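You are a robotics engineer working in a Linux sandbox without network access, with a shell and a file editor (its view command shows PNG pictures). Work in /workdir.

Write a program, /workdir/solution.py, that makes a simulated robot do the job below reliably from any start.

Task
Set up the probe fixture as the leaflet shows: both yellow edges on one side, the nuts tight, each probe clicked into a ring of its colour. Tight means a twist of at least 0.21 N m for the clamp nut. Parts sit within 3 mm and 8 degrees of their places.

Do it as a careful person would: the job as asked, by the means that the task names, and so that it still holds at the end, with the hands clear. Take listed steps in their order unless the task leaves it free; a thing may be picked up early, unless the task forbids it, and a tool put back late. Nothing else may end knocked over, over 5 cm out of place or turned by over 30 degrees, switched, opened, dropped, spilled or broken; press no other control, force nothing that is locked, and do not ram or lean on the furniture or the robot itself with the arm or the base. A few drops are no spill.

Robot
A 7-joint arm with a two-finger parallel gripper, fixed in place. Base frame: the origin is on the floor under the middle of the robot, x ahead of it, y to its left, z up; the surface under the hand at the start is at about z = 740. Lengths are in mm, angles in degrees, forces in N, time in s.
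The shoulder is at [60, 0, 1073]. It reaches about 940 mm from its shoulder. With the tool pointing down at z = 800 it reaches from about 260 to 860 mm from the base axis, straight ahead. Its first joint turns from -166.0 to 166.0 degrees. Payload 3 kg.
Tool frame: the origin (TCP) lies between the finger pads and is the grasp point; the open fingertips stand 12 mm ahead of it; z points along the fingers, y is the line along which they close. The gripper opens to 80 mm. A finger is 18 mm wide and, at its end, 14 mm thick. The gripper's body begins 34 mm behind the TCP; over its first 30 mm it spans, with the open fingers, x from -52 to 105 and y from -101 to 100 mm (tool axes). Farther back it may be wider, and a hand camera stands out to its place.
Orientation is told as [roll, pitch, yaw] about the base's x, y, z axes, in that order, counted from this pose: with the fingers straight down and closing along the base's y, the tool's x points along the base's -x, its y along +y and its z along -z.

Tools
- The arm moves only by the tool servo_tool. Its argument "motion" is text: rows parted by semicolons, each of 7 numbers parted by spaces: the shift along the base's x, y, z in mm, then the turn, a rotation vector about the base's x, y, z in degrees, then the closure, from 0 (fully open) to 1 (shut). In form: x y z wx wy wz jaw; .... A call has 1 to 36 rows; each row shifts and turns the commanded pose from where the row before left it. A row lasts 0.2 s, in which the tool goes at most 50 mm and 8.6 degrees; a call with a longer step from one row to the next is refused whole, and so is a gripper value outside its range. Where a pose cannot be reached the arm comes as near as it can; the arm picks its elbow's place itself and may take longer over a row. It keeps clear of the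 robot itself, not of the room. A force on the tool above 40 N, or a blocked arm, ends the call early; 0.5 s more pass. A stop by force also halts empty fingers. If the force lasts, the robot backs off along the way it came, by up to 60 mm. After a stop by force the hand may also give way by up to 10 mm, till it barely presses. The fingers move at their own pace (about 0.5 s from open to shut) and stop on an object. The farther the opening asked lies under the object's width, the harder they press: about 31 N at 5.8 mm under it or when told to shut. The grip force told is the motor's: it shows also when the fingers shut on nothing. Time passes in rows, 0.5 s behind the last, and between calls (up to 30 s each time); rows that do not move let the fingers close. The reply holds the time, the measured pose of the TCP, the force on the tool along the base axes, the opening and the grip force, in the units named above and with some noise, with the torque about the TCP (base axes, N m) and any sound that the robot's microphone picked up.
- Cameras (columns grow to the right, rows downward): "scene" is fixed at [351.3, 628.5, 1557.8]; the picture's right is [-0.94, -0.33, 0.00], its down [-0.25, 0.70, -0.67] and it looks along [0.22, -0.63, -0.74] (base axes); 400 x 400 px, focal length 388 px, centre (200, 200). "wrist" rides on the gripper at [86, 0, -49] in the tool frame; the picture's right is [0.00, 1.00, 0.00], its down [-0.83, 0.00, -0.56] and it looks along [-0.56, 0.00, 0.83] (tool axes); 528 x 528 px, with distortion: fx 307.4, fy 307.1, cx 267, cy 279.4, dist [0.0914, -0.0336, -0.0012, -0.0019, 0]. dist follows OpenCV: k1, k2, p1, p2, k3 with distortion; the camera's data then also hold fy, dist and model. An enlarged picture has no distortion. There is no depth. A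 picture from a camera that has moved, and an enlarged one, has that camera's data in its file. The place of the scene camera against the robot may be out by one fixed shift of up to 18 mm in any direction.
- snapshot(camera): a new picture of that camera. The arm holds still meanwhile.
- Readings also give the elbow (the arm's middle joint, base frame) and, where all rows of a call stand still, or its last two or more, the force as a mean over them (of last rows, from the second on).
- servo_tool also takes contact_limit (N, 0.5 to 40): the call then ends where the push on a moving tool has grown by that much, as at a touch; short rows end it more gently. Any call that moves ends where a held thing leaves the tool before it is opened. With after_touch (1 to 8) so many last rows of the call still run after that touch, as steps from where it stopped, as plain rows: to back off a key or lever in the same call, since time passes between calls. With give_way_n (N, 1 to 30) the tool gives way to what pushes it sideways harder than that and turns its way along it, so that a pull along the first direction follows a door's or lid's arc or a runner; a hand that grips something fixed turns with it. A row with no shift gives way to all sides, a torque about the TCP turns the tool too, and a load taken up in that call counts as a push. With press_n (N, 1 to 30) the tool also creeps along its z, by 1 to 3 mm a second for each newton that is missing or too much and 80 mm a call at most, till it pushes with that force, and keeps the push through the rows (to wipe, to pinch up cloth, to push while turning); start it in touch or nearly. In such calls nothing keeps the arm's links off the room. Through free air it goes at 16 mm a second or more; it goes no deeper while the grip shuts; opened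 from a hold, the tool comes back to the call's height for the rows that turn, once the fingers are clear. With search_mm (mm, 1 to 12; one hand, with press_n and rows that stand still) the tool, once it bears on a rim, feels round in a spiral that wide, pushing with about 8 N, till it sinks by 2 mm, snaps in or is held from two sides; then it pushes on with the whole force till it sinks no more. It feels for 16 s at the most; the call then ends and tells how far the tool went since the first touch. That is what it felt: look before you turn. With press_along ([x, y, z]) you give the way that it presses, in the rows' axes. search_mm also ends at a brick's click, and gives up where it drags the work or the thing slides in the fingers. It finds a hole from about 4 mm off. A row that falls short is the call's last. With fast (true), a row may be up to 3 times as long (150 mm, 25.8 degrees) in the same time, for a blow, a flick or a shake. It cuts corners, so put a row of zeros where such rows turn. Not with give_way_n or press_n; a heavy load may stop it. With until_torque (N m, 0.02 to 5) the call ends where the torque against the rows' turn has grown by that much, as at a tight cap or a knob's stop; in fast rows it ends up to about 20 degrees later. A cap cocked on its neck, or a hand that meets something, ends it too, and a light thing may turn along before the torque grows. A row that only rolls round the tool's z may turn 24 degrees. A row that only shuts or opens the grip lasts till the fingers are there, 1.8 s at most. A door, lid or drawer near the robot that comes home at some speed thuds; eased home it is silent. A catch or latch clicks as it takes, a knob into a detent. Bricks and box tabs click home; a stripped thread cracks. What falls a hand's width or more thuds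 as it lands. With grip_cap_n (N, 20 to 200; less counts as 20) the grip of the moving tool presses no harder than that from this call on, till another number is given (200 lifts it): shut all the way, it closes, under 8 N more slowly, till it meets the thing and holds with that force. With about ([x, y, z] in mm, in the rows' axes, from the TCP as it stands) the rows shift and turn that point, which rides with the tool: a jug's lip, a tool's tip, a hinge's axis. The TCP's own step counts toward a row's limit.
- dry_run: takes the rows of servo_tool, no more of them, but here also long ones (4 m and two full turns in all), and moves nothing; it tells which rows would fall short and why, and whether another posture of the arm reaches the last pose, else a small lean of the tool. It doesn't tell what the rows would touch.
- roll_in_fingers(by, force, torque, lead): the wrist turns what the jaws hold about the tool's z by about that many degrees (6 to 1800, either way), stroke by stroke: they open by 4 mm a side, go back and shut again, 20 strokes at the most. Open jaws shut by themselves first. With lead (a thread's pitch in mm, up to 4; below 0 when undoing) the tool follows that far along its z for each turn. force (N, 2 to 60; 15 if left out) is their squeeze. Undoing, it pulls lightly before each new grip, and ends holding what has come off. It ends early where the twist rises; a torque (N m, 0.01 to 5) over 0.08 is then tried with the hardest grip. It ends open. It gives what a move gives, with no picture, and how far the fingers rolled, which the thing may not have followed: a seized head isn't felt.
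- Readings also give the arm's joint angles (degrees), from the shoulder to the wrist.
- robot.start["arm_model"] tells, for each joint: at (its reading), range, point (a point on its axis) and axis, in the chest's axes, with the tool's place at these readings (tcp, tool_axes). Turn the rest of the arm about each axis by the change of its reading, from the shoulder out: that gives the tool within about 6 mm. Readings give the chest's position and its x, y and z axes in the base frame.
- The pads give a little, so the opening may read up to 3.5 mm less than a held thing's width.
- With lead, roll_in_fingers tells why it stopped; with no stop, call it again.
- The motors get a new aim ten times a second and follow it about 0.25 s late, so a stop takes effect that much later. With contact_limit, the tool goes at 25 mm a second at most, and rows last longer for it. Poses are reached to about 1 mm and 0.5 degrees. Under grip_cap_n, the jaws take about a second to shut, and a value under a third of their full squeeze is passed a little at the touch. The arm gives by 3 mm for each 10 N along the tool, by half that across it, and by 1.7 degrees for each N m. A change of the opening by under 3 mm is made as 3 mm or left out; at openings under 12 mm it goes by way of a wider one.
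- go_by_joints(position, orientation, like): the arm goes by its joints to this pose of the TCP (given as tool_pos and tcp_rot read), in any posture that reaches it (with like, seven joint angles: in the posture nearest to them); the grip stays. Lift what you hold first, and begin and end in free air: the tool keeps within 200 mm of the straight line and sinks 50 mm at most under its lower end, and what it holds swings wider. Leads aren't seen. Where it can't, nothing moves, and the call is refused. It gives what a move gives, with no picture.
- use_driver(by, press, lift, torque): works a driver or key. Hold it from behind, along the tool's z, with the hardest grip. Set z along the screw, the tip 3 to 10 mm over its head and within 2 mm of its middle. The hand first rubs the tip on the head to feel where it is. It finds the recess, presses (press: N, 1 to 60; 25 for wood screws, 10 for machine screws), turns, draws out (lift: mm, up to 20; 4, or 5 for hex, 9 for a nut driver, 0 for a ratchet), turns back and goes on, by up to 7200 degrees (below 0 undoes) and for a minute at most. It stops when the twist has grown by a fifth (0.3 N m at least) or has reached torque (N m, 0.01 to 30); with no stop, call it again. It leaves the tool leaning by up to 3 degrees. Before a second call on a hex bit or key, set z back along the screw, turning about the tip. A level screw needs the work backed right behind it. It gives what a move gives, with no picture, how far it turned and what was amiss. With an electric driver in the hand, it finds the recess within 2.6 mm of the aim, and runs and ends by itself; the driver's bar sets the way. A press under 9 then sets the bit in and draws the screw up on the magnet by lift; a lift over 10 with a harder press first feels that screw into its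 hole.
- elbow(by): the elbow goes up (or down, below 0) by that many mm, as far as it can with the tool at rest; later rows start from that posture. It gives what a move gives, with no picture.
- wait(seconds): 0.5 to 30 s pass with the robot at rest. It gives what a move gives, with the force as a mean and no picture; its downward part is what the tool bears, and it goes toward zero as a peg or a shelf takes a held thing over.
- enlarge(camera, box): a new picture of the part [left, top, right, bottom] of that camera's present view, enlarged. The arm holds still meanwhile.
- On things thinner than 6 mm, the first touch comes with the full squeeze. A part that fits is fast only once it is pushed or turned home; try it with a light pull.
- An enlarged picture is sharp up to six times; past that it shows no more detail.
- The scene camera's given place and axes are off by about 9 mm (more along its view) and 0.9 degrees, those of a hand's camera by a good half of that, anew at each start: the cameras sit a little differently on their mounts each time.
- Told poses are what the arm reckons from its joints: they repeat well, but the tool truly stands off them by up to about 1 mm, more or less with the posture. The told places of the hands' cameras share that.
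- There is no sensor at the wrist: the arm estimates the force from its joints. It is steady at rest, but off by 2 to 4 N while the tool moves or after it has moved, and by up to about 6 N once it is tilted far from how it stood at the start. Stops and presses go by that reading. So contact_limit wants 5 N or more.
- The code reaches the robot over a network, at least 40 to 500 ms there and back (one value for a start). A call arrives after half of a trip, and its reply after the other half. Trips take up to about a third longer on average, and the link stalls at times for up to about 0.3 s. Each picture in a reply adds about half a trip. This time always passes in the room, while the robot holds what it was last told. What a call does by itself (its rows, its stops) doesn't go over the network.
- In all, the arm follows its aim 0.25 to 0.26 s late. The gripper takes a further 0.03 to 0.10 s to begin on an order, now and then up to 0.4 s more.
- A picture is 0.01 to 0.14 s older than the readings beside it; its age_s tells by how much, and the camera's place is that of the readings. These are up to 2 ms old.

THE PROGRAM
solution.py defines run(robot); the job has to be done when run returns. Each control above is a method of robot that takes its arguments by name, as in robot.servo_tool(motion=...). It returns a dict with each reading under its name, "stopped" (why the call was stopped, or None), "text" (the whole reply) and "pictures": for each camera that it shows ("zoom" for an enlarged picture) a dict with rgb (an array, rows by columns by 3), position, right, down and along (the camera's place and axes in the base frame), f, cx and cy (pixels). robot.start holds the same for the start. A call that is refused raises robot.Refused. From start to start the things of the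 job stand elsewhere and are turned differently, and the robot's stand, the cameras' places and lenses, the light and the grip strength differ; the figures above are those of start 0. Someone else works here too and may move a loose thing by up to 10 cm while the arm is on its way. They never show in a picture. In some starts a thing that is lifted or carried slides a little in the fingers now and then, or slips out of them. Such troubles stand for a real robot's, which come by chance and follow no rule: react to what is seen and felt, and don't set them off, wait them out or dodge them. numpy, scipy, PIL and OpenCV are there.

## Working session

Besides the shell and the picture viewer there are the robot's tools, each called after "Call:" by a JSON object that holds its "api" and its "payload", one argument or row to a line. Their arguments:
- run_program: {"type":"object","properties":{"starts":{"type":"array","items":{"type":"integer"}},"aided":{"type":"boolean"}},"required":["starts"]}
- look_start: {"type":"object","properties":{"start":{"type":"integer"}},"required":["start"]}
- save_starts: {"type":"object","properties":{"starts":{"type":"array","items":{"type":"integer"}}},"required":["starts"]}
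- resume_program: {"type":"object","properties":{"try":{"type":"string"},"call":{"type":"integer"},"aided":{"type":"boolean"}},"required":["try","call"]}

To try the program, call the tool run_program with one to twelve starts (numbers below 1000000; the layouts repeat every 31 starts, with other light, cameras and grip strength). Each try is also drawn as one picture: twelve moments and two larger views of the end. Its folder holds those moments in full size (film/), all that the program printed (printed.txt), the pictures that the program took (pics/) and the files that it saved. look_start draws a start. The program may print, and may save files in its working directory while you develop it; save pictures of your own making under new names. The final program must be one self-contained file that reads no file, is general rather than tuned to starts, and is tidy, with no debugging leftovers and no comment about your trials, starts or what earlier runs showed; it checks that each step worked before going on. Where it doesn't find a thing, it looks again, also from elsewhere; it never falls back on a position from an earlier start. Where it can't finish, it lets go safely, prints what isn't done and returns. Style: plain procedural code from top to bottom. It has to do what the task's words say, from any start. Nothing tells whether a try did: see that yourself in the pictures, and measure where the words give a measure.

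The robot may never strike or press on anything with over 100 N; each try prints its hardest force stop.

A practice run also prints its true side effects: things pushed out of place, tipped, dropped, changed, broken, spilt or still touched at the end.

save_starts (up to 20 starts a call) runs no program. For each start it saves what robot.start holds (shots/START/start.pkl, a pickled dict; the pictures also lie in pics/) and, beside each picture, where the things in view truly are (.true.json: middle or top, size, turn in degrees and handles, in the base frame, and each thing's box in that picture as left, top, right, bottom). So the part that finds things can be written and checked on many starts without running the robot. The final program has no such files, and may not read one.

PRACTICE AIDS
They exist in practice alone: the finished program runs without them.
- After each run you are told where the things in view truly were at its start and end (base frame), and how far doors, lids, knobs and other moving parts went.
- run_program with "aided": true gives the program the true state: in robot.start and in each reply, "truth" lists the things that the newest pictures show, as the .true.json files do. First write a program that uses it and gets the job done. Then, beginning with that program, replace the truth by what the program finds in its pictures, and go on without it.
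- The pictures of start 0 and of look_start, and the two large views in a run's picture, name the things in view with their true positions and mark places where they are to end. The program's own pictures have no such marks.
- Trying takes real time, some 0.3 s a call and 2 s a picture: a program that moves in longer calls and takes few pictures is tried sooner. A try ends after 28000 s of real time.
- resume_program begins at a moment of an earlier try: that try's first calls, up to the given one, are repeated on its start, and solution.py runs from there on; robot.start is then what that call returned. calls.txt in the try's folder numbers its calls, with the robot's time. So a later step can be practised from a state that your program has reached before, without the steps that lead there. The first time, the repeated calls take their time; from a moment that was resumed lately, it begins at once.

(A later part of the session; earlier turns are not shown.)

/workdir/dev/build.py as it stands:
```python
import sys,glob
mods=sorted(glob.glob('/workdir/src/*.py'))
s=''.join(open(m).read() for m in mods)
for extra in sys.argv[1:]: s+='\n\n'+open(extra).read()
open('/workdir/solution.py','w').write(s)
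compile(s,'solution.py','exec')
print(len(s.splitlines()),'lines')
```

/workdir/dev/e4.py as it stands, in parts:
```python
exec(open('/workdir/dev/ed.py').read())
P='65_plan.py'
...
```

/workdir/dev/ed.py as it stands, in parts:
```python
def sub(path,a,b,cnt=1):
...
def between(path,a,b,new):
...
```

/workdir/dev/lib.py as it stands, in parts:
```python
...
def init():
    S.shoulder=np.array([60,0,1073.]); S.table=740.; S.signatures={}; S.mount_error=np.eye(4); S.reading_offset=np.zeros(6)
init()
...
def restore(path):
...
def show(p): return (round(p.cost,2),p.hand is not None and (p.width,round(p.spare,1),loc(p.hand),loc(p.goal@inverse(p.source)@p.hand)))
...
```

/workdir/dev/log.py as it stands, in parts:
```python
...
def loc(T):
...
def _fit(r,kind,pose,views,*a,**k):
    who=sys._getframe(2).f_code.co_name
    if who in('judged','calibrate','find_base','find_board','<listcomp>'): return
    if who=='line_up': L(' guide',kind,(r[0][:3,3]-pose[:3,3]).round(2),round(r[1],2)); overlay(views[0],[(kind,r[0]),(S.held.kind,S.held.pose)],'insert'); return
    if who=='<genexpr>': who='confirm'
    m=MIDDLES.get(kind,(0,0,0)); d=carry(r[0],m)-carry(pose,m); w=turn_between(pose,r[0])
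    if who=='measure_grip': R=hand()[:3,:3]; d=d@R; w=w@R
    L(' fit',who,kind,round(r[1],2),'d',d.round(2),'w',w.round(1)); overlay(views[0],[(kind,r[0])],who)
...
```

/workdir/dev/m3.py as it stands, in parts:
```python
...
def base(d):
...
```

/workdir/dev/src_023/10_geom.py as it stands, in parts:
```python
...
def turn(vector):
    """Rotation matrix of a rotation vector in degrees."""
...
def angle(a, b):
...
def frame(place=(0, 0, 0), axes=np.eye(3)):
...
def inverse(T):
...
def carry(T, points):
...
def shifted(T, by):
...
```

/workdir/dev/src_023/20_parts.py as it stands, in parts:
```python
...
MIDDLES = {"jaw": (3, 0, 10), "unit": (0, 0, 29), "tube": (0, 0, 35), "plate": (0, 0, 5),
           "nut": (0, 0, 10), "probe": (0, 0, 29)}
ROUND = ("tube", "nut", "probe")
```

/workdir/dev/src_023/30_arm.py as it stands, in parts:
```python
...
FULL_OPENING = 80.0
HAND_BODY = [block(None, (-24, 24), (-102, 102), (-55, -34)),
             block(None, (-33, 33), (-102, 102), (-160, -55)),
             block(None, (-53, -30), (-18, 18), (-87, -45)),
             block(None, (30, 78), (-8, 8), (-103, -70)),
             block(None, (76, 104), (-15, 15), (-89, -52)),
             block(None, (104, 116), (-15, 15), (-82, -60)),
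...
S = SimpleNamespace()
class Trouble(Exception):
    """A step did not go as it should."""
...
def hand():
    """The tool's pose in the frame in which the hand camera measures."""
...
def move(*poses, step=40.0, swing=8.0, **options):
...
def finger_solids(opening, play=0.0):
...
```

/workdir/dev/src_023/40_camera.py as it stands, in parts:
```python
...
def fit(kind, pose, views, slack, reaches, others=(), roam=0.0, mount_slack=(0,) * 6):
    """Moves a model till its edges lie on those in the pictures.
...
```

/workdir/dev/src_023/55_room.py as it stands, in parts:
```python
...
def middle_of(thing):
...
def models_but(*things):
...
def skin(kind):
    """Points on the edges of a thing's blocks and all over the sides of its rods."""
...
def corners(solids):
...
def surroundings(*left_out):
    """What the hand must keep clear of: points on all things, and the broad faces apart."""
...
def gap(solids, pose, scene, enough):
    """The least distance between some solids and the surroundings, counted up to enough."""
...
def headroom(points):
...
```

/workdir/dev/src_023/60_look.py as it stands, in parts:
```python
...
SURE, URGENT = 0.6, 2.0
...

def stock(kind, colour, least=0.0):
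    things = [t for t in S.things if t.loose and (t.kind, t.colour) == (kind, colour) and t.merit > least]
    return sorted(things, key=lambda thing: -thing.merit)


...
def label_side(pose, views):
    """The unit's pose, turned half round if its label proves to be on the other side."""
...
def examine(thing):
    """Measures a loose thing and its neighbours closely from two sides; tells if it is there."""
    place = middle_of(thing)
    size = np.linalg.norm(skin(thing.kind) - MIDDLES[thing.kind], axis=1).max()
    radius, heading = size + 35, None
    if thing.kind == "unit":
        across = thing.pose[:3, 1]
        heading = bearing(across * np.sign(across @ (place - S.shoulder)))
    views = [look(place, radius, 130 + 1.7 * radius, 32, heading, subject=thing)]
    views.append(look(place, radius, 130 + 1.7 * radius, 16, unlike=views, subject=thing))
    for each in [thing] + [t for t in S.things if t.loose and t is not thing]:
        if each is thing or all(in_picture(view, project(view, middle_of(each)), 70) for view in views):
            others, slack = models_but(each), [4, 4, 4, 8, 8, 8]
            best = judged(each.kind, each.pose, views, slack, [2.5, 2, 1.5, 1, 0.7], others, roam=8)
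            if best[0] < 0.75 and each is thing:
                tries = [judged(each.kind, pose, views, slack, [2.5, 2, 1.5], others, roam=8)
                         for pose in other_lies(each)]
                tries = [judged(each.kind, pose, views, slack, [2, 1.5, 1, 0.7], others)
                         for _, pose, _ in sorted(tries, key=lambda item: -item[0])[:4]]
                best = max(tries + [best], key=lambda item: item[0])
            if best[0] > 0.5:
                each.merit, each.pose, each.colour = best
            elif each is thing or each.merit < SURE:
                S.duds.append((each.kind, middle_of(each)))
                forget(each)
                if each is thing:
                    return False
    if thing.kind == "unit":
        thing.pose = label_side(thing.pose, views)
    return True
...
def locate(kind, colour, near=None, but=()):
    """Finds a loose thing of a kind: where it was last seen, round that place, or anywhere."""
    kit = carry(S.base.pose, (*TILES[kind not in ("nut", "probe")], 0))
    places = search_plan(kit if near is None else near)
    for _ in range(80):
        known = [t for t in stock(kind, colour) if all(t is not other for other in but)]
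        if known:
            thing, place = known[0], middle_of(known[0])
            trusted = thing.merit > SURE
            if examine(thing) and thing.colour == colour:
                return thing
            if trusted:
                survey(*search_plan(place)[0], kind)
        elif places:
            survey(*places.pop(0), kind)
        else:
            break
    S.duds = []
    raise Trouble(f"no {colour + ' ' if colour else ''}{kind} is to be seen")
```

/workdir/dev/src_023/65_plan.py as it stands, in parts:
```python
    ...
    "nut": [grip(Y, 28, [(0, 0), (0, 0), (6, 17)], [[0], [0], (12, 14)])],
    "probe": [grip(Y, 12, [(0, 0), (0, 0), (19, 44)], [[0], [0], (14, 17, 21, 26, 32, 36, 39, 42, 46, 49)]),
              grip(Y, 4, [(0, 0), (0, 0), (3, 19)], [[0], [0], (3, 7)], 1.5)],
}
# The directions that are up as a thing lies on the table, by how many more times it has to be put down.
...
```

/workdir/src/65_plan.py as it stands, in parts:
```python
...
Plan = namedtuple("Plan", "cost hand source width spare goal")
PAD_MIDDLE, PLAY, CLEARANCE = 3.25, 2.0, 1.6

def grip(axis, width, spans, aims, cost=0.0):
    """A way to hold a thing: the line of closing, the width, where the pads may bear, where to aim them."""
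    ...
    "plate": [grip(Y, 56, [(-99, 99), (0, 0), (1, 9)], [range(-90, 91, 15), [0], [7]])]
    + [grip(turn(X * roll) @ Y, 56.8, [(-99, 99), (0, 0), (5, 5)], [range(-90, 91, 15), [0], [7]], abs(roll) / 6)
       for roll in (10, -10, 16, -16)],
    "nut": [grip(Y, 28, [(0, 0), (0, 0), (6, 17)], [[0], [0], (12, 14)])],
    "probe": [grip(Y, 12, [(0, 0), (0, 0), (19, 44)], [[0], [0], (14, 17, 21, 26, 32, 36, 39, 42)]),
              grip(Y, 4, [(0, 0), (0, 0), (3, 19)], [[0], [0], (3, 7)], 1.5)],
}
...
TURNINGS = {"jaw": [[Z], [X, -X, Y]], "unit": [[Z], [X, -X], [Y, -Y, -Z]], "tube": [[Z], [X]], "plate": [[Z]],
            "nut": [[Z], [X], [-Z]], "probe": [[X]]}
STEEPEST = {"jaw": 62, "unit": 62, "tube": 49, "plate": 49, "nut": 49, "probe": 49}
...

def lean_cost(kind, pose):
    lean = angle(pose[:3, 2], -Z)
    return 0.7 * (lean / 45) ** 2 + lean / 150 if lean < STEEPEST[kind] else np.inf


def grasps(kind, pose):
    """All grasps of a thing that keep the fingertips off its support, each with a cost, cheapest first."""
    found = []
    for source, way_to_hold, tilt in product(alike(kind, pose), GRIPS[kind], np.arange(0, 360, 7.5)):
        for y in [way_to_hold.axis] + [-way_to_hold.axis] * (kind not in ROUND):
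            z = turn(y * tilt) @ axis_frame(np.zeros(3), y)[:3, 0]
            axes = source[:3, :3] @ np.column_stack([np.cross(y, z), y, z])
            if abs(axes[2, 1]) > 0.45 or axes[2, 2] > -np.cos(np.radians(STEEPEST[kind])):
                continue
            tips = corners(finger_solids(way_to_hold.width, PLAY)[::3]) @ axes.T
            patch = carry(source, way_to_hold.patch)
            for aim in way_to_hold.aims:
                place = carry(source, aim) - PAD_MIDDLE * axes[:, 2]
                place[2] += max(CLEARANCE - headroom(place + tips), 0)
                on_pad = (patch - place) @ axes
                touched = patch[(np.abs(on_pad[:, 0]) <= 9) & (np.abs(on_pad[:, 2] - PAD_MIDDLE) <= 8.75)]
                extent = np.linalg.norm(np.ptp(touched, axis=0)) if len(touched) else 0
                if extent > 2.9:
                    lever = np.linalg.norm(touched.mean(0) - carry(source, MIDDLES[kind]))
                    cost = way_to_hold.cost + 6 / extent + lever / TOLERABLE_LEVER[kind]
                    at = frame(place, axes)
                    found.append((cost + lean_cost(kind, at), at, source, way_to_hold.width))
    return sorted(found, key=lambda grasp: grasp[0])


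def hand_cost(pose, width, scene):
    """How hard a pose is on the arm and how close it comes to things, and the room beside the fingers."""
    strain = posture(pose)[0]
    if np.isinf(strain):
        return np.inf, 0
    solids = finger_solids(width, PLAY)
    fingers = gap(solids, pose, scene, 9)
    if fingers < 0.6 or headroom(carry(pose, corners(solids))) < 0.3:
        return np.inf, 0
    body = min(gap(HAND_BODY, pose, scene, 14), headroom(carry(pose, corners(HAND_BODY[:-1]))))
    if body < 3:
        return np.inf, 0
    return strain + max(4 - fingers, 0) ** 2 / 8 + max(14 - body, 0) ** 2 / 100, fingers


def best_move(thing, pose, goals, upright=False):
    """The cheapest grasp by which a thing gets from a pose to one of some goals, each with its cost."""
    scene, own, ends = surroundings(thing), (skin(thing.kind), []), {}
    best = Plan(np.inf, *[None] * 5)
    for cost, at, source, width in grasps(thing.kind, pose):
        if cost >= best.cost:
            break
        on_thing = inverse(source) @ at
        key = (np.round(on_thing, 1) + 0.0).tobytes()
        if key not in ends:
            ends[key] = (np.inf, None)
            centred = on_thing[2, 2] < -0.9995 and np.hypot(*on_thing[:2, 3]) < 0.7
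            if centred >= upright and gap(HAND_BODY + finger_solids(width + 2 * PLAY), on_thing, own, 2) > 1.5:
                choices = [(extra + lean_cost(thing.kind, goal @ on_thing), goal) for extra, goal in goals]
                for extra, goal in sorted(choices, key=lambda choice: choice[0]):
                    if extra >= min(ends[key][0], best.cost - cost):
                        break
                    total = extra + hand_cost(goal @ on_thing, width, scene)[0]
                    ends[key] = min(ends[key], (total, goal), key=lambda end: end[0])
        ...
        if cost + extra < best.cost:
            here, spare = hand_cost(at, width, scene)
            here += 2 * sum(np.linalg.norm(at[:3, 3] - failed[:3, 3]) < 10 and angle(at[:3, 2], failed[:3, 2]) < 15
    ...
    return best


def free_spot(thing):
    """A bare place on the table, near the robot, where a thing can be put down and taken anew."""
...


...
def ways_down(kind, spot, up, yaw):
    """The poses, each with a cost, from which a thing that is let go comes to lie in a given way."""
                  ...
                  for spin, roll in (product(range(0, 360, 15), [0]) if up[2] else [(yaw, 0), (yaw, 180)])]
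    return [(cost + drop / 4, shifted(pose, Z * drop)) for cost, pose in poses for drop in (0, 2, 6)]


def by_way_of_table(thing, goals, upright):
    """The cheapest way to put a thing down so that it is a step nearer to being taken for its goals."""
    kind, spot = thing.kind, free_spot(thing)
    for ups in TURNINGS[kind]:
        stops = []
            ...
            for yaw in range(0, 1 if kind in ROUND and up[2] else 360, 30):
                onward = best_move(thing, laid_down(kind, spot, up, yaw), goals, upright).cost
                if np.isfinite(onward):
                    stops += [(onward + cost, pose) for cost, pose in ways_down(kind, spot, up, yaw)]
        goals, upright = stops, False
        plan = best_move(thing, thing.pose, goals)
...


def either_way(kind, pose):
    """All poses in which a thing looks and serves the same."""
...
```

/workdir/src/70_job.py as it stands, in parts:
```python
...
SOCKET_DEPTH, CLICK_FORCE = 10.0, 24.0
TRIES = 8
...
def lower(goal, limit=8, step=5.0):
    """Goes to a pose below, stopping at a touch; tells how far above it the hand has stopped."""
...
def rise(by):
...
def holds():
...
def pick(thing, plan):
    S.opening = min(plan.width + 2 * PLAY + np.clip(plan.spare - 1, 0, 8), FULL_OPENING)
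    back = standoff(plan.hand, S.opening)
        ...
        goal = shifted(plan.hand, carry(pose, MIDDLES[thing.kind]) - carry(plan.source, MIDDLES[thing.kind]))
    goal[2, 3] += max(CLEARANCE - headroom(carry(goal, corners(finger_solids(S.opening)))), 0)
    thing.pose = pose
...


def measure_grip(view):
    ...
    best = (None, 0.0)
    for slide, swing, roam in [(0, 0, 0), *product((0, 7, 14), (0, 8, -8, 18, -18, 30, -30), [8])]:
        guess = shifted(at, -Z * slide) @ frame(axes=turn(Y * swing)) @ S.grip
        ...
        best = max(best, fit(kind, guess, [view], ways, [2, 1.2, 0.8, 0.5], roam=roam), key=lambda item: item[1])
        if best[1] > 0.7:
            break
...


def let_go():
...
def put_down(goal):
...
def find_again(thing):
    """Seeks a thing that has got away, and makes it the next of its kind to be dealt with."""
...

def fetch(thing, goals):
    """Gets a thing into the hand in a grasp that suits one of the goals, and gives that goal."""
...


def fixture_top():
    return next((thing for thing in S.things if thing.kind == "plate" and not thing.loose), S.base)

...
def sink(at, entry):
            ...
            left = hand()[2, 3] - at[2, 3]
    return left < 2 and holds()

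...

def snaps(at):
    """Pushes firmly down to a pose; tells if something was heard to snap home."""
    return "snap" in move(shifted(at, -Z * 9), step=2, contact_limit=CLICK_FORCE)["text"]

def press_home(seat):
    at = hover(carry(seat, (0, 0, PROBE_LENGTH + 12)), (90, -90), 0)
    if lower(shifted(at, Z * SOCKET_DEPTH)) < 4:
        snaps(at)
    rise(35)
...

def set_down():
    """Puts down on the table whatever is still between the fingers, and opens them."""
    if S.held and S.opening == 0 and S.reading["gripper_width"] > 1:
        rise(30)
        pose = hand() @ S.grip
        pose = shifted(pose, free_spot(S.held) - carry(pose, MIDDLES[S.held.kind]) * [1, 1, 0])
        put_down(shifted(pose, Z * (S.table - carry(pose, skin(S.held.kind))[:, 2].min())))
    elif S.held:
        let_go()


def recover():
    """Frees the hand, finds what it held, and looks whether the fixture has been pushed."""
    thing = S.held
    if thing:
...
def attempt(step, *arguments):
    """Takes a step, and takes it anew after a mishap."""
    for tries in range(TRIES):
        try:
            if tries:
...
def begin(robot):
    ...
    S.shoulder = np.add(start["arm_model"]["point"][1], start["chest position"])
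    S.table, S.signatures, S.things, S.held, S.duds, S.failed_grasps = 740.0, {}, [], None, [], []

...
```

```bash
cd /workdir && f(){ echo "== $1"; awk -F'[][]' -v a=$2 -v b=$3 '$2>=a && $2<=b' runs/024_start$1/log.txt | grep -v "fit measure_grip .* 0.0 " | cut -c1-230; }; f 12 36 70; f 21 72 93; f 0 595 615; f 4 128 145
```

```text
== 12
[36] survey [-0. 90.  0.] nut:92 blue:73 brown:72 grey:72 grey:70 brown:65 black:62 red:61 jaw:86 tube:62 unit:57 plate:55 black:67 tube:79 tube:73 jaw:68 tube:61 nut:78
[36] == done bearings
[42] examine jaw None True 0.81 [-318.3  -39.3    8.5] z[-0.01 -0.01  1.  ] yaw-173.7
[42] TROUBLE in fetch the hand cannot get at the jaw hand [-323.9  -44.7  212.5] z[ 0.06  0.12 -0.99] yaw67.1 [55.1, 44.5, 39.2, 80.9, -37.9, 63.6, -99.7]
[46]  fit follow_fixture base 0.77 d [-0.31  0.09 -0.37] w [ 0.   0.  -0.1]
[52] examine jaw None True 0.83 [-395.8 -109.5    6.7] z[ 0.01 -0.2   0.98] yaw-174.5
[52] pick jaw cost 3.14 w 20 spare 3.3 hand [-394.1 -128.9   21.1] z[-0.04  0.56 -0.83] yaw96.0 ->  [-54.5  16.2  32. ] z[-0.   -0.38 -0.92] yaw-90.0
[55]  fit pick jaw 0.95 d [-0.32 -0.17  0.01] w [-0.  -0.   0.1]
[58]  settle [0.05 0.14 0.41] [ 0.25  0.32 -0.21]
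[59]    servo_tool {'contact_limit': 8} z 761.1 F [2.8, -1.2, 3.8] w 26.2 
[61]    servo_tool {} z 791.2 F [1.3, -1.1, 3.3] w 0.0 stopped in row 3: the held thing left the tool; the commanded pose is now the measured one
[61] TROUBLE in pick the fingers did not keep the jaw hand [-394.5 -129.5   50.3] z[-0.05  0.56 -0.83] yaw96.2 [76.3, 48.5, 18.0, 95.6, -80.4, 32.7, -76.2]
[66] survey [-399. -113.    0.] 160 jaw nut:92 blue:73 brown:72 grey:72 grey:70 brown:65 black:62 red:61 jaw:61 tube:62 black:67 tube:79 tube:73 tube:61 nut:78 jaw:83
== 21
[72]  picked w 73.7 F [2.7, -0.3, 0.6] 33.8
[75]  fit measure_grip jaw 0.82 d [-1.14  0.02  0.44] w [ 0.1 -0.2 -0. ]
[75]  guide base [ 0.13 -0.01  0.11] 0.86
[79]  settle [ 0.2   0.19 -0.54] [0.08 0.41 0.15]
[80]    servo_tool {'contact_limit': 8} z 780.9 F [0.9, 1.3, 2.3] w 73.7 stopped in row 6: the force on the tool changed by as much as was asked; the commanded pose now lies on the row's line, as far along as the tool got
[81]    servo_tool {'contact_limit': 8} z 780.9 F [0.9, 1.3, 2.2] w 73.7 stopped in row 3: the force on the tool changed by as much as was asked; the commanded pose now lies on the row's line, as far along as the tool got
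[81]  sink False left 9.4 off [-0.2   0.79]
[85]  fit measure_grip jaw 0.83 d [-0.07  0.01  0.09] w [ 0.   0.1 -0. ]
[85]  guide base [-0.06  0.04  0.11] 0.86
[86]  settle [-0.12 -0.17  0.46] [ 0.27  0.16 -0.32]
[87]    servo_tool {'contact_limit': 8} z 777.2 F [0.5, 3.4, 3.2] w 73.7 
[88]    servo_tool {'contact_limit': 8} z 770.7 F [2.6, 4.6, 4.9] w 73.7 
[88]  sink True left -0.6 off [-0.02  0.43]
[88]  inserted, left -0.54
== 0
[595]  settle [-0.28  0.16  0.01] [0.37 0.11 0.18]
[596]    servo_tool {'contact_limit': 8} z 755.0 F [-1.5, 1.8, 1.6] w 24.7 
[598]  picked w 10.8 F [-2.3, 1.2, -2.3] 31.1
[601]  fit measure_grip probe 0.91 d [ 0.76 -0.14 -0.68] w [ 0.5  1.2 -0.1]
[601]  guide plate [ 0.13  0.01 -0.04] 0.95
[603]  settle [ 0.02  0.2  -0.24] [0.02 0.26 0.09]
[604]    servo_tool {'contact_limit': 8} z 871.1 F [-0.4, 1.7, 1.2] w 10.7 stopped in row 6: the force on the tool changed by as much as was asked; the commanded pose now lies on the row's line, as far along as the tool got
[605]    servo_tool {'contact_limit': 8} z 871.1 F [-2.2, 1.2, 2.5] w 10.7 stopped in row 4: the force on the tool changed by as much as was asked; the commanded pose now lies on the row's line, as far along as the tool got
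[605]  sink False left 8.8 off [ 0.22 -0.2 ]
[609]  fit measure_grip probe 0.97 d [-0.16 -0.02  0.02] w [ 0.1  0.  -0. ]
[609]  guide plate [-0.07 -0.15  0.11] 0.97
[613]  settle [ 0.02  0.52 -0.22] [ 0.02 -0.1   0.36]
[614]    servo_tool {'contact_limit': 8} z 865.6 F [-2.0, 1.2, 4.1] w 10.7 
[615]    servo_tool {'contact_limit': 8} z 860.4 F [-0.5, 1.8, 2.2] w 10.7 
[615]  sink True left -1.8 off [-0.38 -0.28]
[615]  inserted, left -1.72
== 4
[131] examine tube None True 0.86 [-182.    91.9    0.1] z[-0.  0.  1.] yaw44.9
[131] pick tube cost 1.38 w 18 spare 9 hand [-181.6   92.1   67.3] z[-0.13 -0.   -0.99] yaw-0.1 ->  [-85.7   0.3  81.2] z[-0.09 -0.09 -0.99] yaw44.9
[134]  fit pick tube 0.91 d [ 0.28  0.1  -0.01] w [ 0.1 -0.  -0. ]
[134]  settle [-0.14 -0.16  0.6 ] [ 0.11  0.08 -0.14]
[135]    servo_tool {'contact_limit': 8} z 806.9 F [0.7, 0.1, -0.1] w 29.9 
[137]    servo_tool {} z 836.6 F [-0.6, 0.3, 0.0] w 0.0 stopped in row 3: the held thing left the tool; the commanded pose is now the measured one
[137] TROUBLE in pick the fingers did not keep the tube hand [-180.8   92.4   96.8] z[-0.13 -0.01 -0.99] yaw-0.1 [60.4, 58.7, 9.3, 63.1, -1.3, 56.4, -69.1]
[142] survey [-182.   92.    0.] 160 tube nut:89 nut:84 brown:81 brown:74 black:74 blue:73 red:72 grey:63 grey:61 plate:68 tube:65 black:70 tube:64
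```

```bash
cd /workdir && cp -r src dev/src_024 && cat dev/ed.py && cat > /tmp/e.py <<'E'
exec(open('/workdir/dev/ed.py').read())
P='/workdir/src/65_plan.py'; J='/workdir/src/70_job.py'; K='/workdir/src/60_look.py'
sub(P,'''    + [grip(turn(X * roll) @ Y, 56.8, [(-99, 99), (0, 0), (5, 5)], [range(-90, 91, 15), [0], [7]], abs(roll) / 6)''',
'''    + [grip(turn(X * roll) @ Y, 57, [(-99, 99), (0, 0), (5, 5)], [range(-90, 91, 15), [0], [5]], abs(roll) / 6)''')
sub(P,'''[[0], [0], (14, 17, 21, 26, 32, 36, 39, 42)]),
              grip(Y, 4, [(0, 0), (0, 0), (3, 19)], [[0], [0], (3, 7)], 1.5)],''',
'''[[0], [0], (14, 17, 21, 26, 32, 36, 39, 42, 46, 49)]),
              grip(Y, 4, [(0, 0), (0, 0), (2, 19)], [[0], [0], (-3, 0, 3, 7)], 1.5),
              grip(Z, 45, [(-2, 2), (-2, 2), (22.5, 22.5)], [[0], (0, -5, 5), [22.5]], 2.0)],''')
sub(P,'''[-way_to_hold.axis] * (kind not in ROUND):''','''[-way_to_hold.axis] * (kind not in ROUND or way_to_hold.axis is Z):''')
sub(P,'''                place[2] += max(CLEARANCE - headroom(place + tips), 0)
''','''                place += upward * max(CLEARANCE - headroom(place + tips), 0)
''')
sub(P,'''            patch = carry(source, way_to_hold.patch)
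''','''            patch = carry(source, way_to_hold.patch)
            upward = (Z - axes[:, 1] * axes[2, 1]) / (1 - axes[2, 1] ** 2)
''')
sub(P,'def hand_cost(pose, width, scene):','def hand_cost(pose, width, scene, least=0.6):')
sub(P,'if fingers < 0.6 or headroom','if fingers < least or headroom')
between(P,'def best_move(','    scene, own, ends','''def good_to_mount(kind, on_thing):
    """Whether a grasp will do for mounting: a nut is held on its axis and the plate by its middle."""
    if kind == "nut":
        return on_thing[2, 2] < -0.9995 and np.hypot(*on_thing[:2, 3]) < 0.7
    return kind != "plate" or abs(on_thing[0, 3]) < 50


def best_move(thing, pose, goals, to_mount=False):
    """The cheapest grasp by which a thing gets from a pose to one of some goals, each with its cost."""
''')
sub(P,'''            centred = on_thing[2, 2] < -0.9995 and np.hypot(*on_thing[:2, 3]) < 0.7
            if centred >= upright and gap(''','''            apt = not to_mount or good_to_mount(thing.kind, on_thing)
            if apt and gap(''')
sub(P,'here, spare = hand_cost(at, width, scene)','here, spare = hand_cost(at, width, scene, TIGHT)')
sub(P,'PAD_MIDDLE, PLAY, CLEARANCE = 3.25, 2.0, 1.6','PAD_MIDDLE, PLAY, TIGHT, CLEARANCE = 3.25, 2.0, -0.8, 1.6')
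sub(P,'for drop in (0, 2, 6)]','for drop in (0, 2, 6, 12)]')
sub(P,'def by_way_of_table(thing, goals, upright):','def by_way_of_table(thing, goals):')
sub(P,'    kind, spot = thing.kind, free_spot(thing)\n','    kind, spot, to_mount = thing.kind, free_spot(thing), True\n')
sub(P,'goals, upright).cost','goals, to_mount).cost')
sub(P,'goals, upright = stops, False','goals, to_mount = stops, False')
sub(P,'''def either_way(kind, pose):''','''def out_of_the_way(thing):
    """The cheapest way to put a thing on a free place, however it then lies."""
    spot = free_spot(thing)
    return best_move(thing, thing.pose, [stop for ups in TURNINGS[thing.kind] for up in ups for yaw in range(0, 360, 45)
                                         for stop in ways_down(thing.kind, spot, up, yaw)])


def blockers(thing):
    """The loose neighbours of a thing, first those that alone keep the hand from it, and the nearest."""
    def away(other):
        return np.linalg.norm(middle_of(other) - middle_of(thing))

    def blocked_without(other):
        scene = surroundings(thing, other)
        return all(np.isinf(hand_cost(at, width, scene)[0]) for _, at, _, width in choices)

    choices = grasps(thing.kind, thing.pose)
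    near = [other for other in S.things if other.loose and other is not thing and away(other) < 110]
    return sorted(near, key=lambda other: (blocked_without(other), away(other)))


def either_way(kind, pose):''')

sub(J,'np.clip(plan.spare - 1, 0, 8), FULL_OPENING)','np.clip(plan.spare - 1, 2 * TIGHT, 8), FULL_OPENING)')
sub(J,'    goal[2, 3] += max(CLEARANCE - headroom(carry(goal, corners(finger_solids(S.opening)))), 0)',
      '    goal[2, 3] += np.clip(CLEARANCE - headroom(carry(goal, corners(finger_solids(S.opening)))), 0, 1.5)')
sub(J,'*product((0, 7, 14), (0, 8, -8, 18, -18, 30, -30), [8])]','(3.5, 0, 0), *product((0, 7, 14), (0, 8, -8, 18, -18, 30, -30), [8])]')
sub(J,'if best[1] > 0.7:','if best[1] > (0.7 if roam else 0.85):')
between(J,'def fetch(','def fixture_top','''def carry_over(thing, plan):
    pick(thing, plan)
    put_down(plan.goal)
    if not examine(thing):
        find_again(thing)
        raise Trouble(f"the {thing.kind} does not lie as it was put down")


def make_room(thing):
    """Clears away a neighbour that keeps the hand from a thing; tells if there was one."""
    for other in blockers(thing):
        if not examine(other):
            return True
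        plan = out_of_the_way(other)
        if np.isfinite(plan.cost):
            carry_over(other, plan)
            return True
    return False


def fetch(thing, goals):
    """Gets a thing into the hand in a grasp that suits one of the goals, and gives that goal."""
    good_enough = 3.2
    for _ in range(6):
        if sum(np.linalg.norm(failed[:3, 3] - middle_of(thing)) < 40 for failed in S.failed_grasps) > 3:
            S.failed_grasps = []
            break
        plan = best_move(thing, thing.pose, goals, to_mount=True)
        detour = by_way_of_table(thing, goals) if plan.cost > good_enough else plan
        if detour.cost < plan.cost:
            carry_over(thing, detour)
            good_enough = 6
        elif np.isfinite(plan.cost):
            pick(thing, plan)
            return plan.goal
        elif stock(thing.kind, thing.colour, SURE, [thing] + S.shunned) or not make_room(thing):
            break
    S.shunned.append(thing)
    raise Trouble(f"the hand cannot get at the {thing.kind}")


''')
sub(J,'    return left < 2 and holds()','    return left < max(2, entry / 8) and holds()')
sub(J,'''def snaps(at):
    """Pushes firmly down to a pose; tells if something was heard to snap home."""
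    return "snap" in move(shifted(at, -Z * 9), step=2, contact_limit=CLICK_FORCE)["text"]''',
'''def snaps(at, force=CLICK_FORCE):
    """Pushes firmly down to a pose; tells if something was heard to snap home."""
    return "snap" in move(shifted(at, -Z * 9), step=2, contact_limit=force)["text"]''')
sub(J,'''    if lower(shifted(at, Z * SOCKET_DEPTH)) < 4:
        snaps(at)''','''    if lower(shifted(at, Z * SOCKET_DEPTH)) < 4 and not snaps(at):
        snaps(at, CLICK_FORCE + 6)''')
between(J,'def set_down(','def recover(','''def set_down():
    """Puts down on the table whatever is still between the fingers, and opens them."""
    if not S.held:
        return
    rise(30)
    if S.opening == 0 and S.reading["gripper_width"] > 1:
        pose = hand() @ S.grip
        pose = shifted(pose, free_spot(S.held) - carry(pose, MIDDLES[S.held.kind]) * [1, 1, 0])
        put_down(shifted(pose, Z * (S.table - carry(pose, skin(S.held.kind))[:, 2].min())))
    else:
        let_go()


''')
sub(J,'''    for tries in range(TRIES):
''','''    S.shunned, S.failed_grasps = [], []
    for tries in range(TRIES):
''')
sub(J,'S.held, S.duds, S.failed_grasps = 740.0, {}, [], None, [], []','S.held, S.duds = 740.0, {}, [], None, []')

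sub(K,'''def stock(kind, colour, least=0.0):
    things = [t for t in S.things if t.loose and (t.kind, t.colour) == (kind, colour) and t.merit > least]
''','''def stock(kind, colour, least=0.0, but=()):
    things = [t for t in S.things if t.loose and (t.kind, t.colour) == (kind, colour) and t.merit > least
              and all(t is not other for other in but)]
''')
sub(K,'known = [t for t in stock(kind, colour) if all(t is not other for other in but)]','known = stock(kind, colour, but=[*but, *S.shunned])')
sub(K,'''    S.duds = []
    raise''','''    S.duds, S.shunned = [], []
    raise''')
sub(K,'''            if best[0] > 0.5:
''','''            if best[0] > 0.5 and headroom(carry(best[1], [MIDDLES[each.kind]])) > 2:
''')
sub(K,'''    if thing.kind == "unit":
        thing.pose = label_side(thing.pose, views)
''','''    for board in [t for t in S.things if "board" in t.kind and np.linalg.norm(t.pose[:3, 3] - place) < 190]:
        pose, score = fit(board.kind, board.pose, views, [2, 2, 0, 0, 0, 0.4], [3, 2, 1.2], models_but(board))
        board.pose = pose if score > 0.5 else board.pose
    if thing.kind == "unit":
        thing.pose = label_side(thing.pose, views)
''')
E
python /tmp/e.py && sed -i "s/if who in('judged','calibrate','find_base','find_board','<listcomp>'): return/if who in('judged','calibrate','find_base','find_board','<listcomp>') or who=='measure_grip' and r[1]<.3: return\n    if who=='examine': L(' board',(r[0][:3,3]-pose[:3,3]).round(1),round(r[1],2)); return/" dev/log.py && sed -i "s/S.reading_offset=np.zeros(6)$/S.reading_offset=np.zeros(6); S.shunned=[]/" dev/lib.py && cat > dev/t25.py <<'E'
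exec(open('/workdir/dev/lib.py').read())
for s,k,c,pl in ((0,'probe','brown',(33,-18,75)),(21,'probe','blue',(0,14,75)),(7,'probe','grey',(33,18,75)),(4,'plate',None,(0,0,84)),(12,'plate',None,(0,0,84))):
    restore(f'runs/024_start{s}/end.pkl'); B=S.base.pose; S.failed_grasps=[]
    j=stock(k,c)[0]; seat=B@frame(pl); t=time.time()
    G=[(up / 8, shifted(pose, Z * up)) for pose in either_way(k, seat) for up in ((0, 4, 7,10) if c else [0])]
    print(s,loc(j.pose),show(best_move(j,j.pose,G,True)),round(time.time()-t,1))
    print('   ',show(by_way_of_table(j,G)),round(time.time()-t,1))
    b=blockers(j); print('   ',[(t.kind,t.colour) for t in b],round(time.time()-t,1))
    if b: print('   ',show(out_of_the_way(b[0])),round(time.time()-t,1))
E
python dev/t25.py
```

```text
def sub(path,a,b,cnt=1):
    path='/workdir/src/'+path if not path.startswith('dev') else '/workdir/'+path
    s=open(path).read(); assert a in s,(path,a); open(path,'w').write(s.replace(a,b,cnt))
def between(path,a,b,new):
    path='/workdir/src/'+path if not path.startswith('dev') else '/workdir/'+path
    s=open(path).read(); i=s.index(a); j=s.index(b,i) if b else len(s); open(path,'w').write(s[:i]+new+s[j:])Traceback (most recent call last):
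  File "/tmp/e.py", line 3, in <module>
    sub(P,'''    + [grip(turn(X * roll) @ Y, 56.8, [(-99, 99), (0, 0), (5, 5)], [range(-90, 91, 15), [0], [7]], abs(roll) / 6)''',
    ~~~^^^^^^^^^^^^^^^^^^^^^^^^^^^^^^^^^^^^^^^^^^^^^^^^^^^^^^^^^^^^^^^^^^^^^^^^^^^^^^^^^^^^^^^^^^^^^^^^^^^^^^^^^^^^^^^^^^^^^^^^^^^
    '''    + [grip(turn(X * roll) @ Y, 57, [(-99, 99), (0, 0), (5, 5)], [range(-90, 91, 15), [0], [5]], abs(roll) / 6)''')
    ^^^^^^^^^^^^^^^^^^^^^^^^^^^^^^^^^^^^^^^^^^^^^^^^^^^^^^^^^^^^^^^^^^^^^^^^^^^^^^^^^^^^^^^^^^^^^^^^^^^^^^^^^^^^^^^^^^^^^^
  File "<string>", line 3, in sub
FileNotFoundError: [Errno 2] No such file or directory: '/workdir/src//workdir/src/65_plan.py'
python3.13: can't open file '/workdir/dev/t25.py': [Errno 2] No such file or directory
```

```bash
cd /workdir && sed -i "s#P='/workdir/src/65_plan.py'; J='/workdir/src/70_job.py'; K='/workdir/src/60_look.py'#P='65_plan.py'; J='70_job.py'; K='60_look.py'#" /tmp/e.py
python /tmp/e.py && sed -i "s/if who in('judged','calibrate','find_base','find_board','<listcomp>'): return/if who in('judged','calibrate','find_base','find_board','<listcomp>') or who=='measure_grip' and r[1]<.3: return\n    if who=='examine': L(' board',(r[0][:3,3]-pose[:3,3]).round(1),round(r[1],2)); return/" dev/log.py && sed -i "s/S.reading_offset=np.zeros(6)$/S.reading_offset=np.zeros(6); S.shunned=[]/" dev/lib.py && cat > dev/t25.py <<'E'
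exec(open('/workdir/dev/lib.py').read())
for s,k,c,pl in ((0,'probe','brown',(33,-18,75)),(21,'probe','blue',(0,14,75)),(7,'probe','grey',(33,18,75)),(4,'plate',None,(0,0,84)),(12,'plate',None,(0,0,84))):
    restore(f'runs/024_start{s}/end.pkl'); B=S.base.pose; S.failed_grasps=[]
    j=stock(k,c)[0]; seat=B@frame(pl); t=time.time()
    G=[(up / 8, shifted(pose, Z * up)) for pose in either_way(k, seat) for up in ((0, 4, 7,10) if c else [0])]
    print(s,loc(j.pose),show(best_move(j,j.pose,G,True)),round(time.time()-t,1))
    print('   ',show(by_way_of_table(j,G)),round(time.time()-t,1))
    b=blockers(j); print('   ',[(t.kind,t.colour) for t in b],round(time.time()-t,1))
    if b: print('   ',show(out_of_the_way(b[0])),round(time.time()-t,1))
E
python dev/t25.py
```

```text
0 [308.  -32.6  13.9] z[-0.84  0.54  0.  ] yaw-122 (inf, False) 2.0
    (np.float64(7.08), (45, np.float64(3.4), '[288.8 -20.8  22.8] z[ 0.07  0.11 -0.99] yaw-123', '[  74.6 -131.4   14.6] z[-0.07 -0.11 -0.99] yaw60')) 25.0
    [('probe', 'blue')] 25.3
    (np.float64(2.44), (4, np.float64(6.6), '[262.  -69.9  21.7] z[-0.   -0.01 -1.  ] yaw-96', '[  95.6 -150.6   13.4] z[-0.  0. -1.] yaw-45')) 29.1
21 [350.5  -3.4  14.5] z[ 0.59  0.81 -0.  ] yaw-36 (inf, False) 1.8
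    (inf, False) 26.9
    [('probe', 'red')] 27.2
    (np.float64(1.94), (12, np.float64(0.6), '[351.1 -19.4  21.7] z[-0.01  0.01 -1.  ] yaw-42', '[ -77.9 -137.1   12.7] z[-0. -0. -1.] yaw-45')) 29.3
7 [315.  -70.2  13.4] z[0.3  0.95 0.  ] yaw177 (inf, False) 1.8
    (np.float64(10.37), (4, np.float64(-0.1), '[314.2 -72.7  22.7] z[-0.04 -0.12 -0.99] yaw73', '[  64.1 -107.7   15.1] z[-0.07  0.11 -0.99] yaw-60')) 27.4
    [('probe', 'red'), ('probe', 'blue'), ('probe', 'brown')] 28.2
    (np.float64(0.91), (12, np.float64(2.7), '[340.4 -78.8  21.7] z[-0.    0.01 -1.  ] yaw-82', '[  80.  -143.    14.2] z[-0.  0. -1.] yaw-90')) 28.9
4 [-319.7  135.3   20.3] z[-0. -0.  1.] yaw2 (np.float64(6.83), (57, 9, '[-288.4  133.4   36.2] z[-0.39  0.24 -0.89] yaw9', '[31.2 -3.1 99.9] z[-0.38  0.25 -0.89] yaw7')) 2.0
    (np.float64(10.31), (57, 9, '[-288.4  133.4   36.2] z[-0.39  0.24 -0.89] yaw9', '[  24.3 -175.2   27.9] z[-0.45 -0.09 -0.89] yaw51')) 62.8
    [] 63.0
12 [-324.6  134.4   19.7] z[ 0. -0.  1.] yaw3 (np.float64(8.33), (57, np.float64(1.6), '[-278.2  133.6   36.3] z[-0.4   0.24 -0.89] yaw10', '[ 46.2  -3.4 100.8] z[-0.38  0.25 -0.89] yaw7')) 2.0
    (np.float64(10.24), (57, 9, '[-233.4  138.2   32. ] z[-0.39  0.14 -0.91] yaw7', '[  88.4 -172.6   24.7] z[-0.41  0.06 -0.91] yaw19')) 64.4
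    [] 64.8
```

```bash
cd /workdir && cat > /tmp/e.py <<'E'
exec(open('/workdir/dev/ed.py').read())
P='65_plan.py'
sub(P,'''    + [grip(turn(X * roll) @ Y, 57, [(-99, 99), (0, 0), (5, 5)], [range(-90, 91, 15), [0], [5]], abs(roll) / 6)
       for roll in (10, -10, 16, -16)],''','''    + [grip(turn(X * s * roll) @ Y, 57, [(-99, 99), (0, 0), (z, z)], [range(-90, 91, 15), [0], [5]], roll / 6)
       for s in SIDES for roll, z in ((5, 3), (10, 5), (16, 2))],''')
sub(P,'return kind != "plate" or abs(on_thing[0, 3]) < 50','return kind != "plate" or abs(on_thing[0, 3]) < 50 and abs(on_thing[2, 1]) < 0.1')
sub(P,'a nut is held on its axis and the plate by its middle.','a nut is held on its axis, the plate squarely by its middle.')
E
python /tmp/e.py; sed -i 's/for s,k,c,pl in (.*(4,/for s,k,c,pl in ((4,/' dev/t25.py; python dev/t25.py
```

```text
4 [-319.7  135.3   20.3] z[-0. -0.  1.] yaw2 (inf, False) 1.6
    (np.float64(10.84), (57, 9, '[-229.7  136.6   33.7] z[-0.01  0.28 -0.96] yaw2', '[ -25.8 -281.3   25.4] z[ 0.27 -0.07 -0.96] yaw-105')) 70.3
    [] 70.6
12 [-324.6  134.4   19.7] z[ 0. -0.  1.] yaw3 (inf, False) 1.4
    (np.float64(10.24), (57, 9, '[-233.4  138.2   32. ] z[-0.39  0.14 -0.91] yaw7', '[  88.4 -172.6   24.7] z[-0.41  0.06 -0.91] yaw19')) 93.3
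    [] 93.6
```

```bash
cd /workdir && cat > /tmp/e.py <<'E'
exec(open('/workdir/dev/ed.py').read())
P='65_plan.py'
sub(P,'((5, 3), (10, 5), (16, 2))','((10, 5), (16, 2))')
between(P,'        on_thing = inverse(source) @ at\n','def free_spot','''        here, spare = hand_cost(at, width, scene, TIGHT)
        cost += here + 2 * sum(np.linalg.norm(at[:3, 3] - failed[:3, 3]) < 10 and abs(at[:3, 1] @ failed[:3, 1]) > 0.9
                               and angle(at[:3, 2], failed[:3, 2]) < 15 for failed in S.failed_grasps)
        on_thing = inverse(source) @ at
        if (cost >= best.cost or to_mount and not good_to_mount(thing.kind, on_thing)
                or gap(HAND_BODY + finger_solids(width + 2 * PLAY), on_thing, own, 2) < 1.5):
            continue
        totals = cost + extras + lean_cost(thing.kind, ends[:, :3, :3] @ on_thing[:3, 2])
        for k in np.argsort(totals):
            if totals[k] >= best.cost:
                break
            total = totals[k] + hand_cost(ends[k] @ on_thing, width, scene)[0]
            if total < best.cost:
                best = Plan(total, at, source, width, spare, ends[k])
    return best


''')
sub(P,'''    scene, own, ends = surroundings(thing), (skin(thing.kind), []), {}
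''','''    scene, own = surroundings(thing), (skin(thing.kind), [])
    extras, ends = np.array([extra for extra, _ in goals]), np.reshape([end for _, end in goals], (-1, 4, 4))
''')
between(P,'def lean_cost','def grasps','''def lean_cost(kind, along):
    """What it costs that the fingers point this way rather than straight down."""
    lean = np.degrees(np.arccos(np.clip(-along[..., 2], -1, 1)))
    return np.where(lean < STEEPEST[kind], 0.7 * (lean / 45) ** 2 + lean / 150, np.inf)


''')
sub(P,'cost + lean_cost(kind, at), at','cost + lean_cost(kind, axes[:, 2]), at')
E
cp src/65_plan.py /tmp/65_old.py; python /tmp/e.py; sed -i "s/for s,k,c,pl in ((4,/for s,k,c,pl in ((0,'probe','brown',(33,-18,75)),(7,'probe','grey',(33,18,75)),(7,'probe','red',(0,-14,75)),(4,/" dev/t25.py; python -m cProfile -s cumtime dev/t25.py | head -60 | cut -c1-180
```

```text
0 [308.  -32.6  13.9] z[-0.84  0.54  0.  ] yaw-122 (inf, False) 1.4
    (np.float64(7.08), (45, np.float64(3.4), '[288.8 -20.8  22.8] z[ 0.07  0.11 -0.99] yaw-123', '[  74.6 -131.4   14.6] z[-0.07 -0.11 -0.99] yaw60')) 25.0
    [('probe', 'blue')] 25.7
    (np.float64(2.44), (4, np.float64(6.6), '[262.  -69.9  21.7] z[-0.   -0.01 -1.  ] yaw-96', '[  95.6 -150.6   13.4] z[-0.  0. -1.] yaw-45')) 26.5
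7 [315.  -70.2  13.4] z[0.3  0.95 0.  ] yaw177 (inf, False) 1.1
    (np.float64(10.37), (4, np.float64(-0.1), '[314.2 -72.7  22.7] z[-0.04 -0.12 -0.99] yaw73', '[  64.1 -107.7   15.1] z[-0.07  0.11 -0.99] yaw-60')) 21.4
    [('probe', 'red'), ('probe', 'blue'), ('probe', 'brown')] 22.6
    (np.float64(0.91), (12, np.float64(2.7), '[340.4 -78.8  21.7] z[-0.    0.01 -1.  ] yaw-82', '[  80.  -143.    14.2] z[-0.  0. -1.] yaw-90')) 22.9
7 [343.2 -99.5  13.1] z[-0.14  0.99  0.01] yaw6 (inf, False) 0.9
    (np.float64(4.58), (12, np.float64(4.1), '[340.3 -77.9  23.5] z[ 0.03 -0.25 -0.97] yaw-82', '[  73.8 -131.5   16. ] z[-0.22  0.13 -0.97] yaw150')) 21.8
    [('probe', 'grey'), ('probe', 'blue')] 22.2
    (np.float64(6.29), (4, np.float64(-0.1), '[314.2 -72.7  22.7] z[-0.04 -0.12 -0.99] yaw-107', '[  80.2 -166.6   15.1] z[ 0.   -0.13 -0.99] yaw-90')) 23.2
4 [-319.7  135.3   20.3] z[-0. -0.  1.] yaw2 (inf, False) 1.3
    (np.float64(10.84), (57, 9, '[-229.7  136.6   33.7] z[-0.01  0.28 -0.96] yaw2', '[ -25.8 -281.3   25.4] z[ 0.27 -0.07 -0.96] yaw-105')) 9.3
    [] 10.0
12 [-324.6  134.4   19.7] z[ 0. -0.  1.] yaw3 (inf, False) 1.5
    (np.float64(10.24), (57, 9, '[-233.4  138.2   32. ] z[-0.39  0.14 -0.91] yaw7', '[  88.4 -172.6   24.7] z[-0.41  0.06 -0.91] yaw19')) 8.5
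    [] 8.9
         41129543 function calls (41102308 primitive calls) in 92.140 seconds

   Ordered by: cumulative time

   ncalls  tottime  percall  cumtime  percall filename:lineno(function)
    520/1    0.046    0.000   92.273   92.273 {built-in method builtins.exec}
        1    0.003    0.003   92.273   92.273 t25.py:1(<module>)
       73    0.513    0.007   87.888    1.204 <string>:1274(best_move)
        5    0.002    0.000   79.780   15.956 <string>:1324(by_way_of_table)
    25565    0.401    0.000   57.808    0.002 <string>:1252(hand_cost)
    43759    5.407    0.000   35.082    0.001 <string>:803(gap)
       78    3.150    0.040   25.698    0.329 <string>:1226(grasps)
    25565    5.820    0.000   17.260    0.001 <string>:288(posture)
   372913    5.586    0.000   14.953    0.000 <string>:95(distance_to)
  2369468   14.559    0.000   14.559    0.000 {method 'reduce' of 'numpy.ufunc' objects}
   106431    0.371    0.000   13.786    0.000 <string>:814(headroom)
   106431    4.984    0.000   12.562    0.000 <string>:783(floor_under)
   175605    3.630    0.000   11.822    0.000 numeric.py:1556(cross)
   712141    7.212    0.000    7.514    0.000 <string>:62(carry)
   526815    1.990    0.000    7.334    0.000 numeric.py:1482(moveaxis)
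   616090    3.324    0.000    7.125    0.000 _linalg.py:2623(norm)
    33039    0.268    0.000    6.183    0.000 <string>:51(axis_frame)
    83435    4.633    0.000    6.091    0.000 <string>:779(corners)
    37471    0.336    0.000    5.609    0.000 <string>:378(finger_solids)
   417898    0.334    0.000    5.340    0.000 {method 'all' of 'numpy.ndarray' objects}
   224860    1.305    0.000    5.274    0.000 <string>:80(block)
   417898    0.218    0.000    5.005    0.000 _methods.py:66(_all)
   439487    2.305    0.000    4.855    0.000 <string>:58(inverse)
   416693    0.277    0.000    4.775    0.000 {method 'max' of 'numpy.ndarray' objects}
   416693    0.176    0.000    4.498    0.000 _methods.py:41(_amax)
  1053630    2.841    0.000    4.449    0.000 numeric.py:1420(normalize_axis_tuple)
        5    0.000    0.000    3.391    0.678 <string>:1348(blockers)
   508000    1.043    0.000    3.010    0.000 <string>:41(frame)
   259054    0.208    0.000    2.887    0.000 {method 'mean' of 'numpy.ndarray' objects}
   259122    1.234    0.000    2.679    0.000 _methods.py:117(_mean)
       72    0.005    0.000    2.134    0.030 __init__.py:1(<module>)
   117209    0.674    0.000    2.050    0.000 <string>:18(unit)
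        3    0.000    0.000    2.035    0.678 <string>:1341(out_of_the_way)
   508021    1.435    0.000    1.967    0.000 _twodim_base_impl.py:176(eye)
526911/517488    0.327    0.000    1.934    0.000 {built-in method builtins.sorted}
   234460    0.597    0.000    1.705    0.000 fromnumeric.py:69(_wrapreduction)
27510/26463    0.021    0.000    1.634    0.000 {built-in method builtins.all}
```

```bash
cd /workdir && python dev/build.py dev/log.py && python -m pyflakes solution.py 2>&1 | head; python -c "import ast;ast.parse(open('solution.py').read())"
```

```text
1865 lines
python3.13: No module named pyflakes
```

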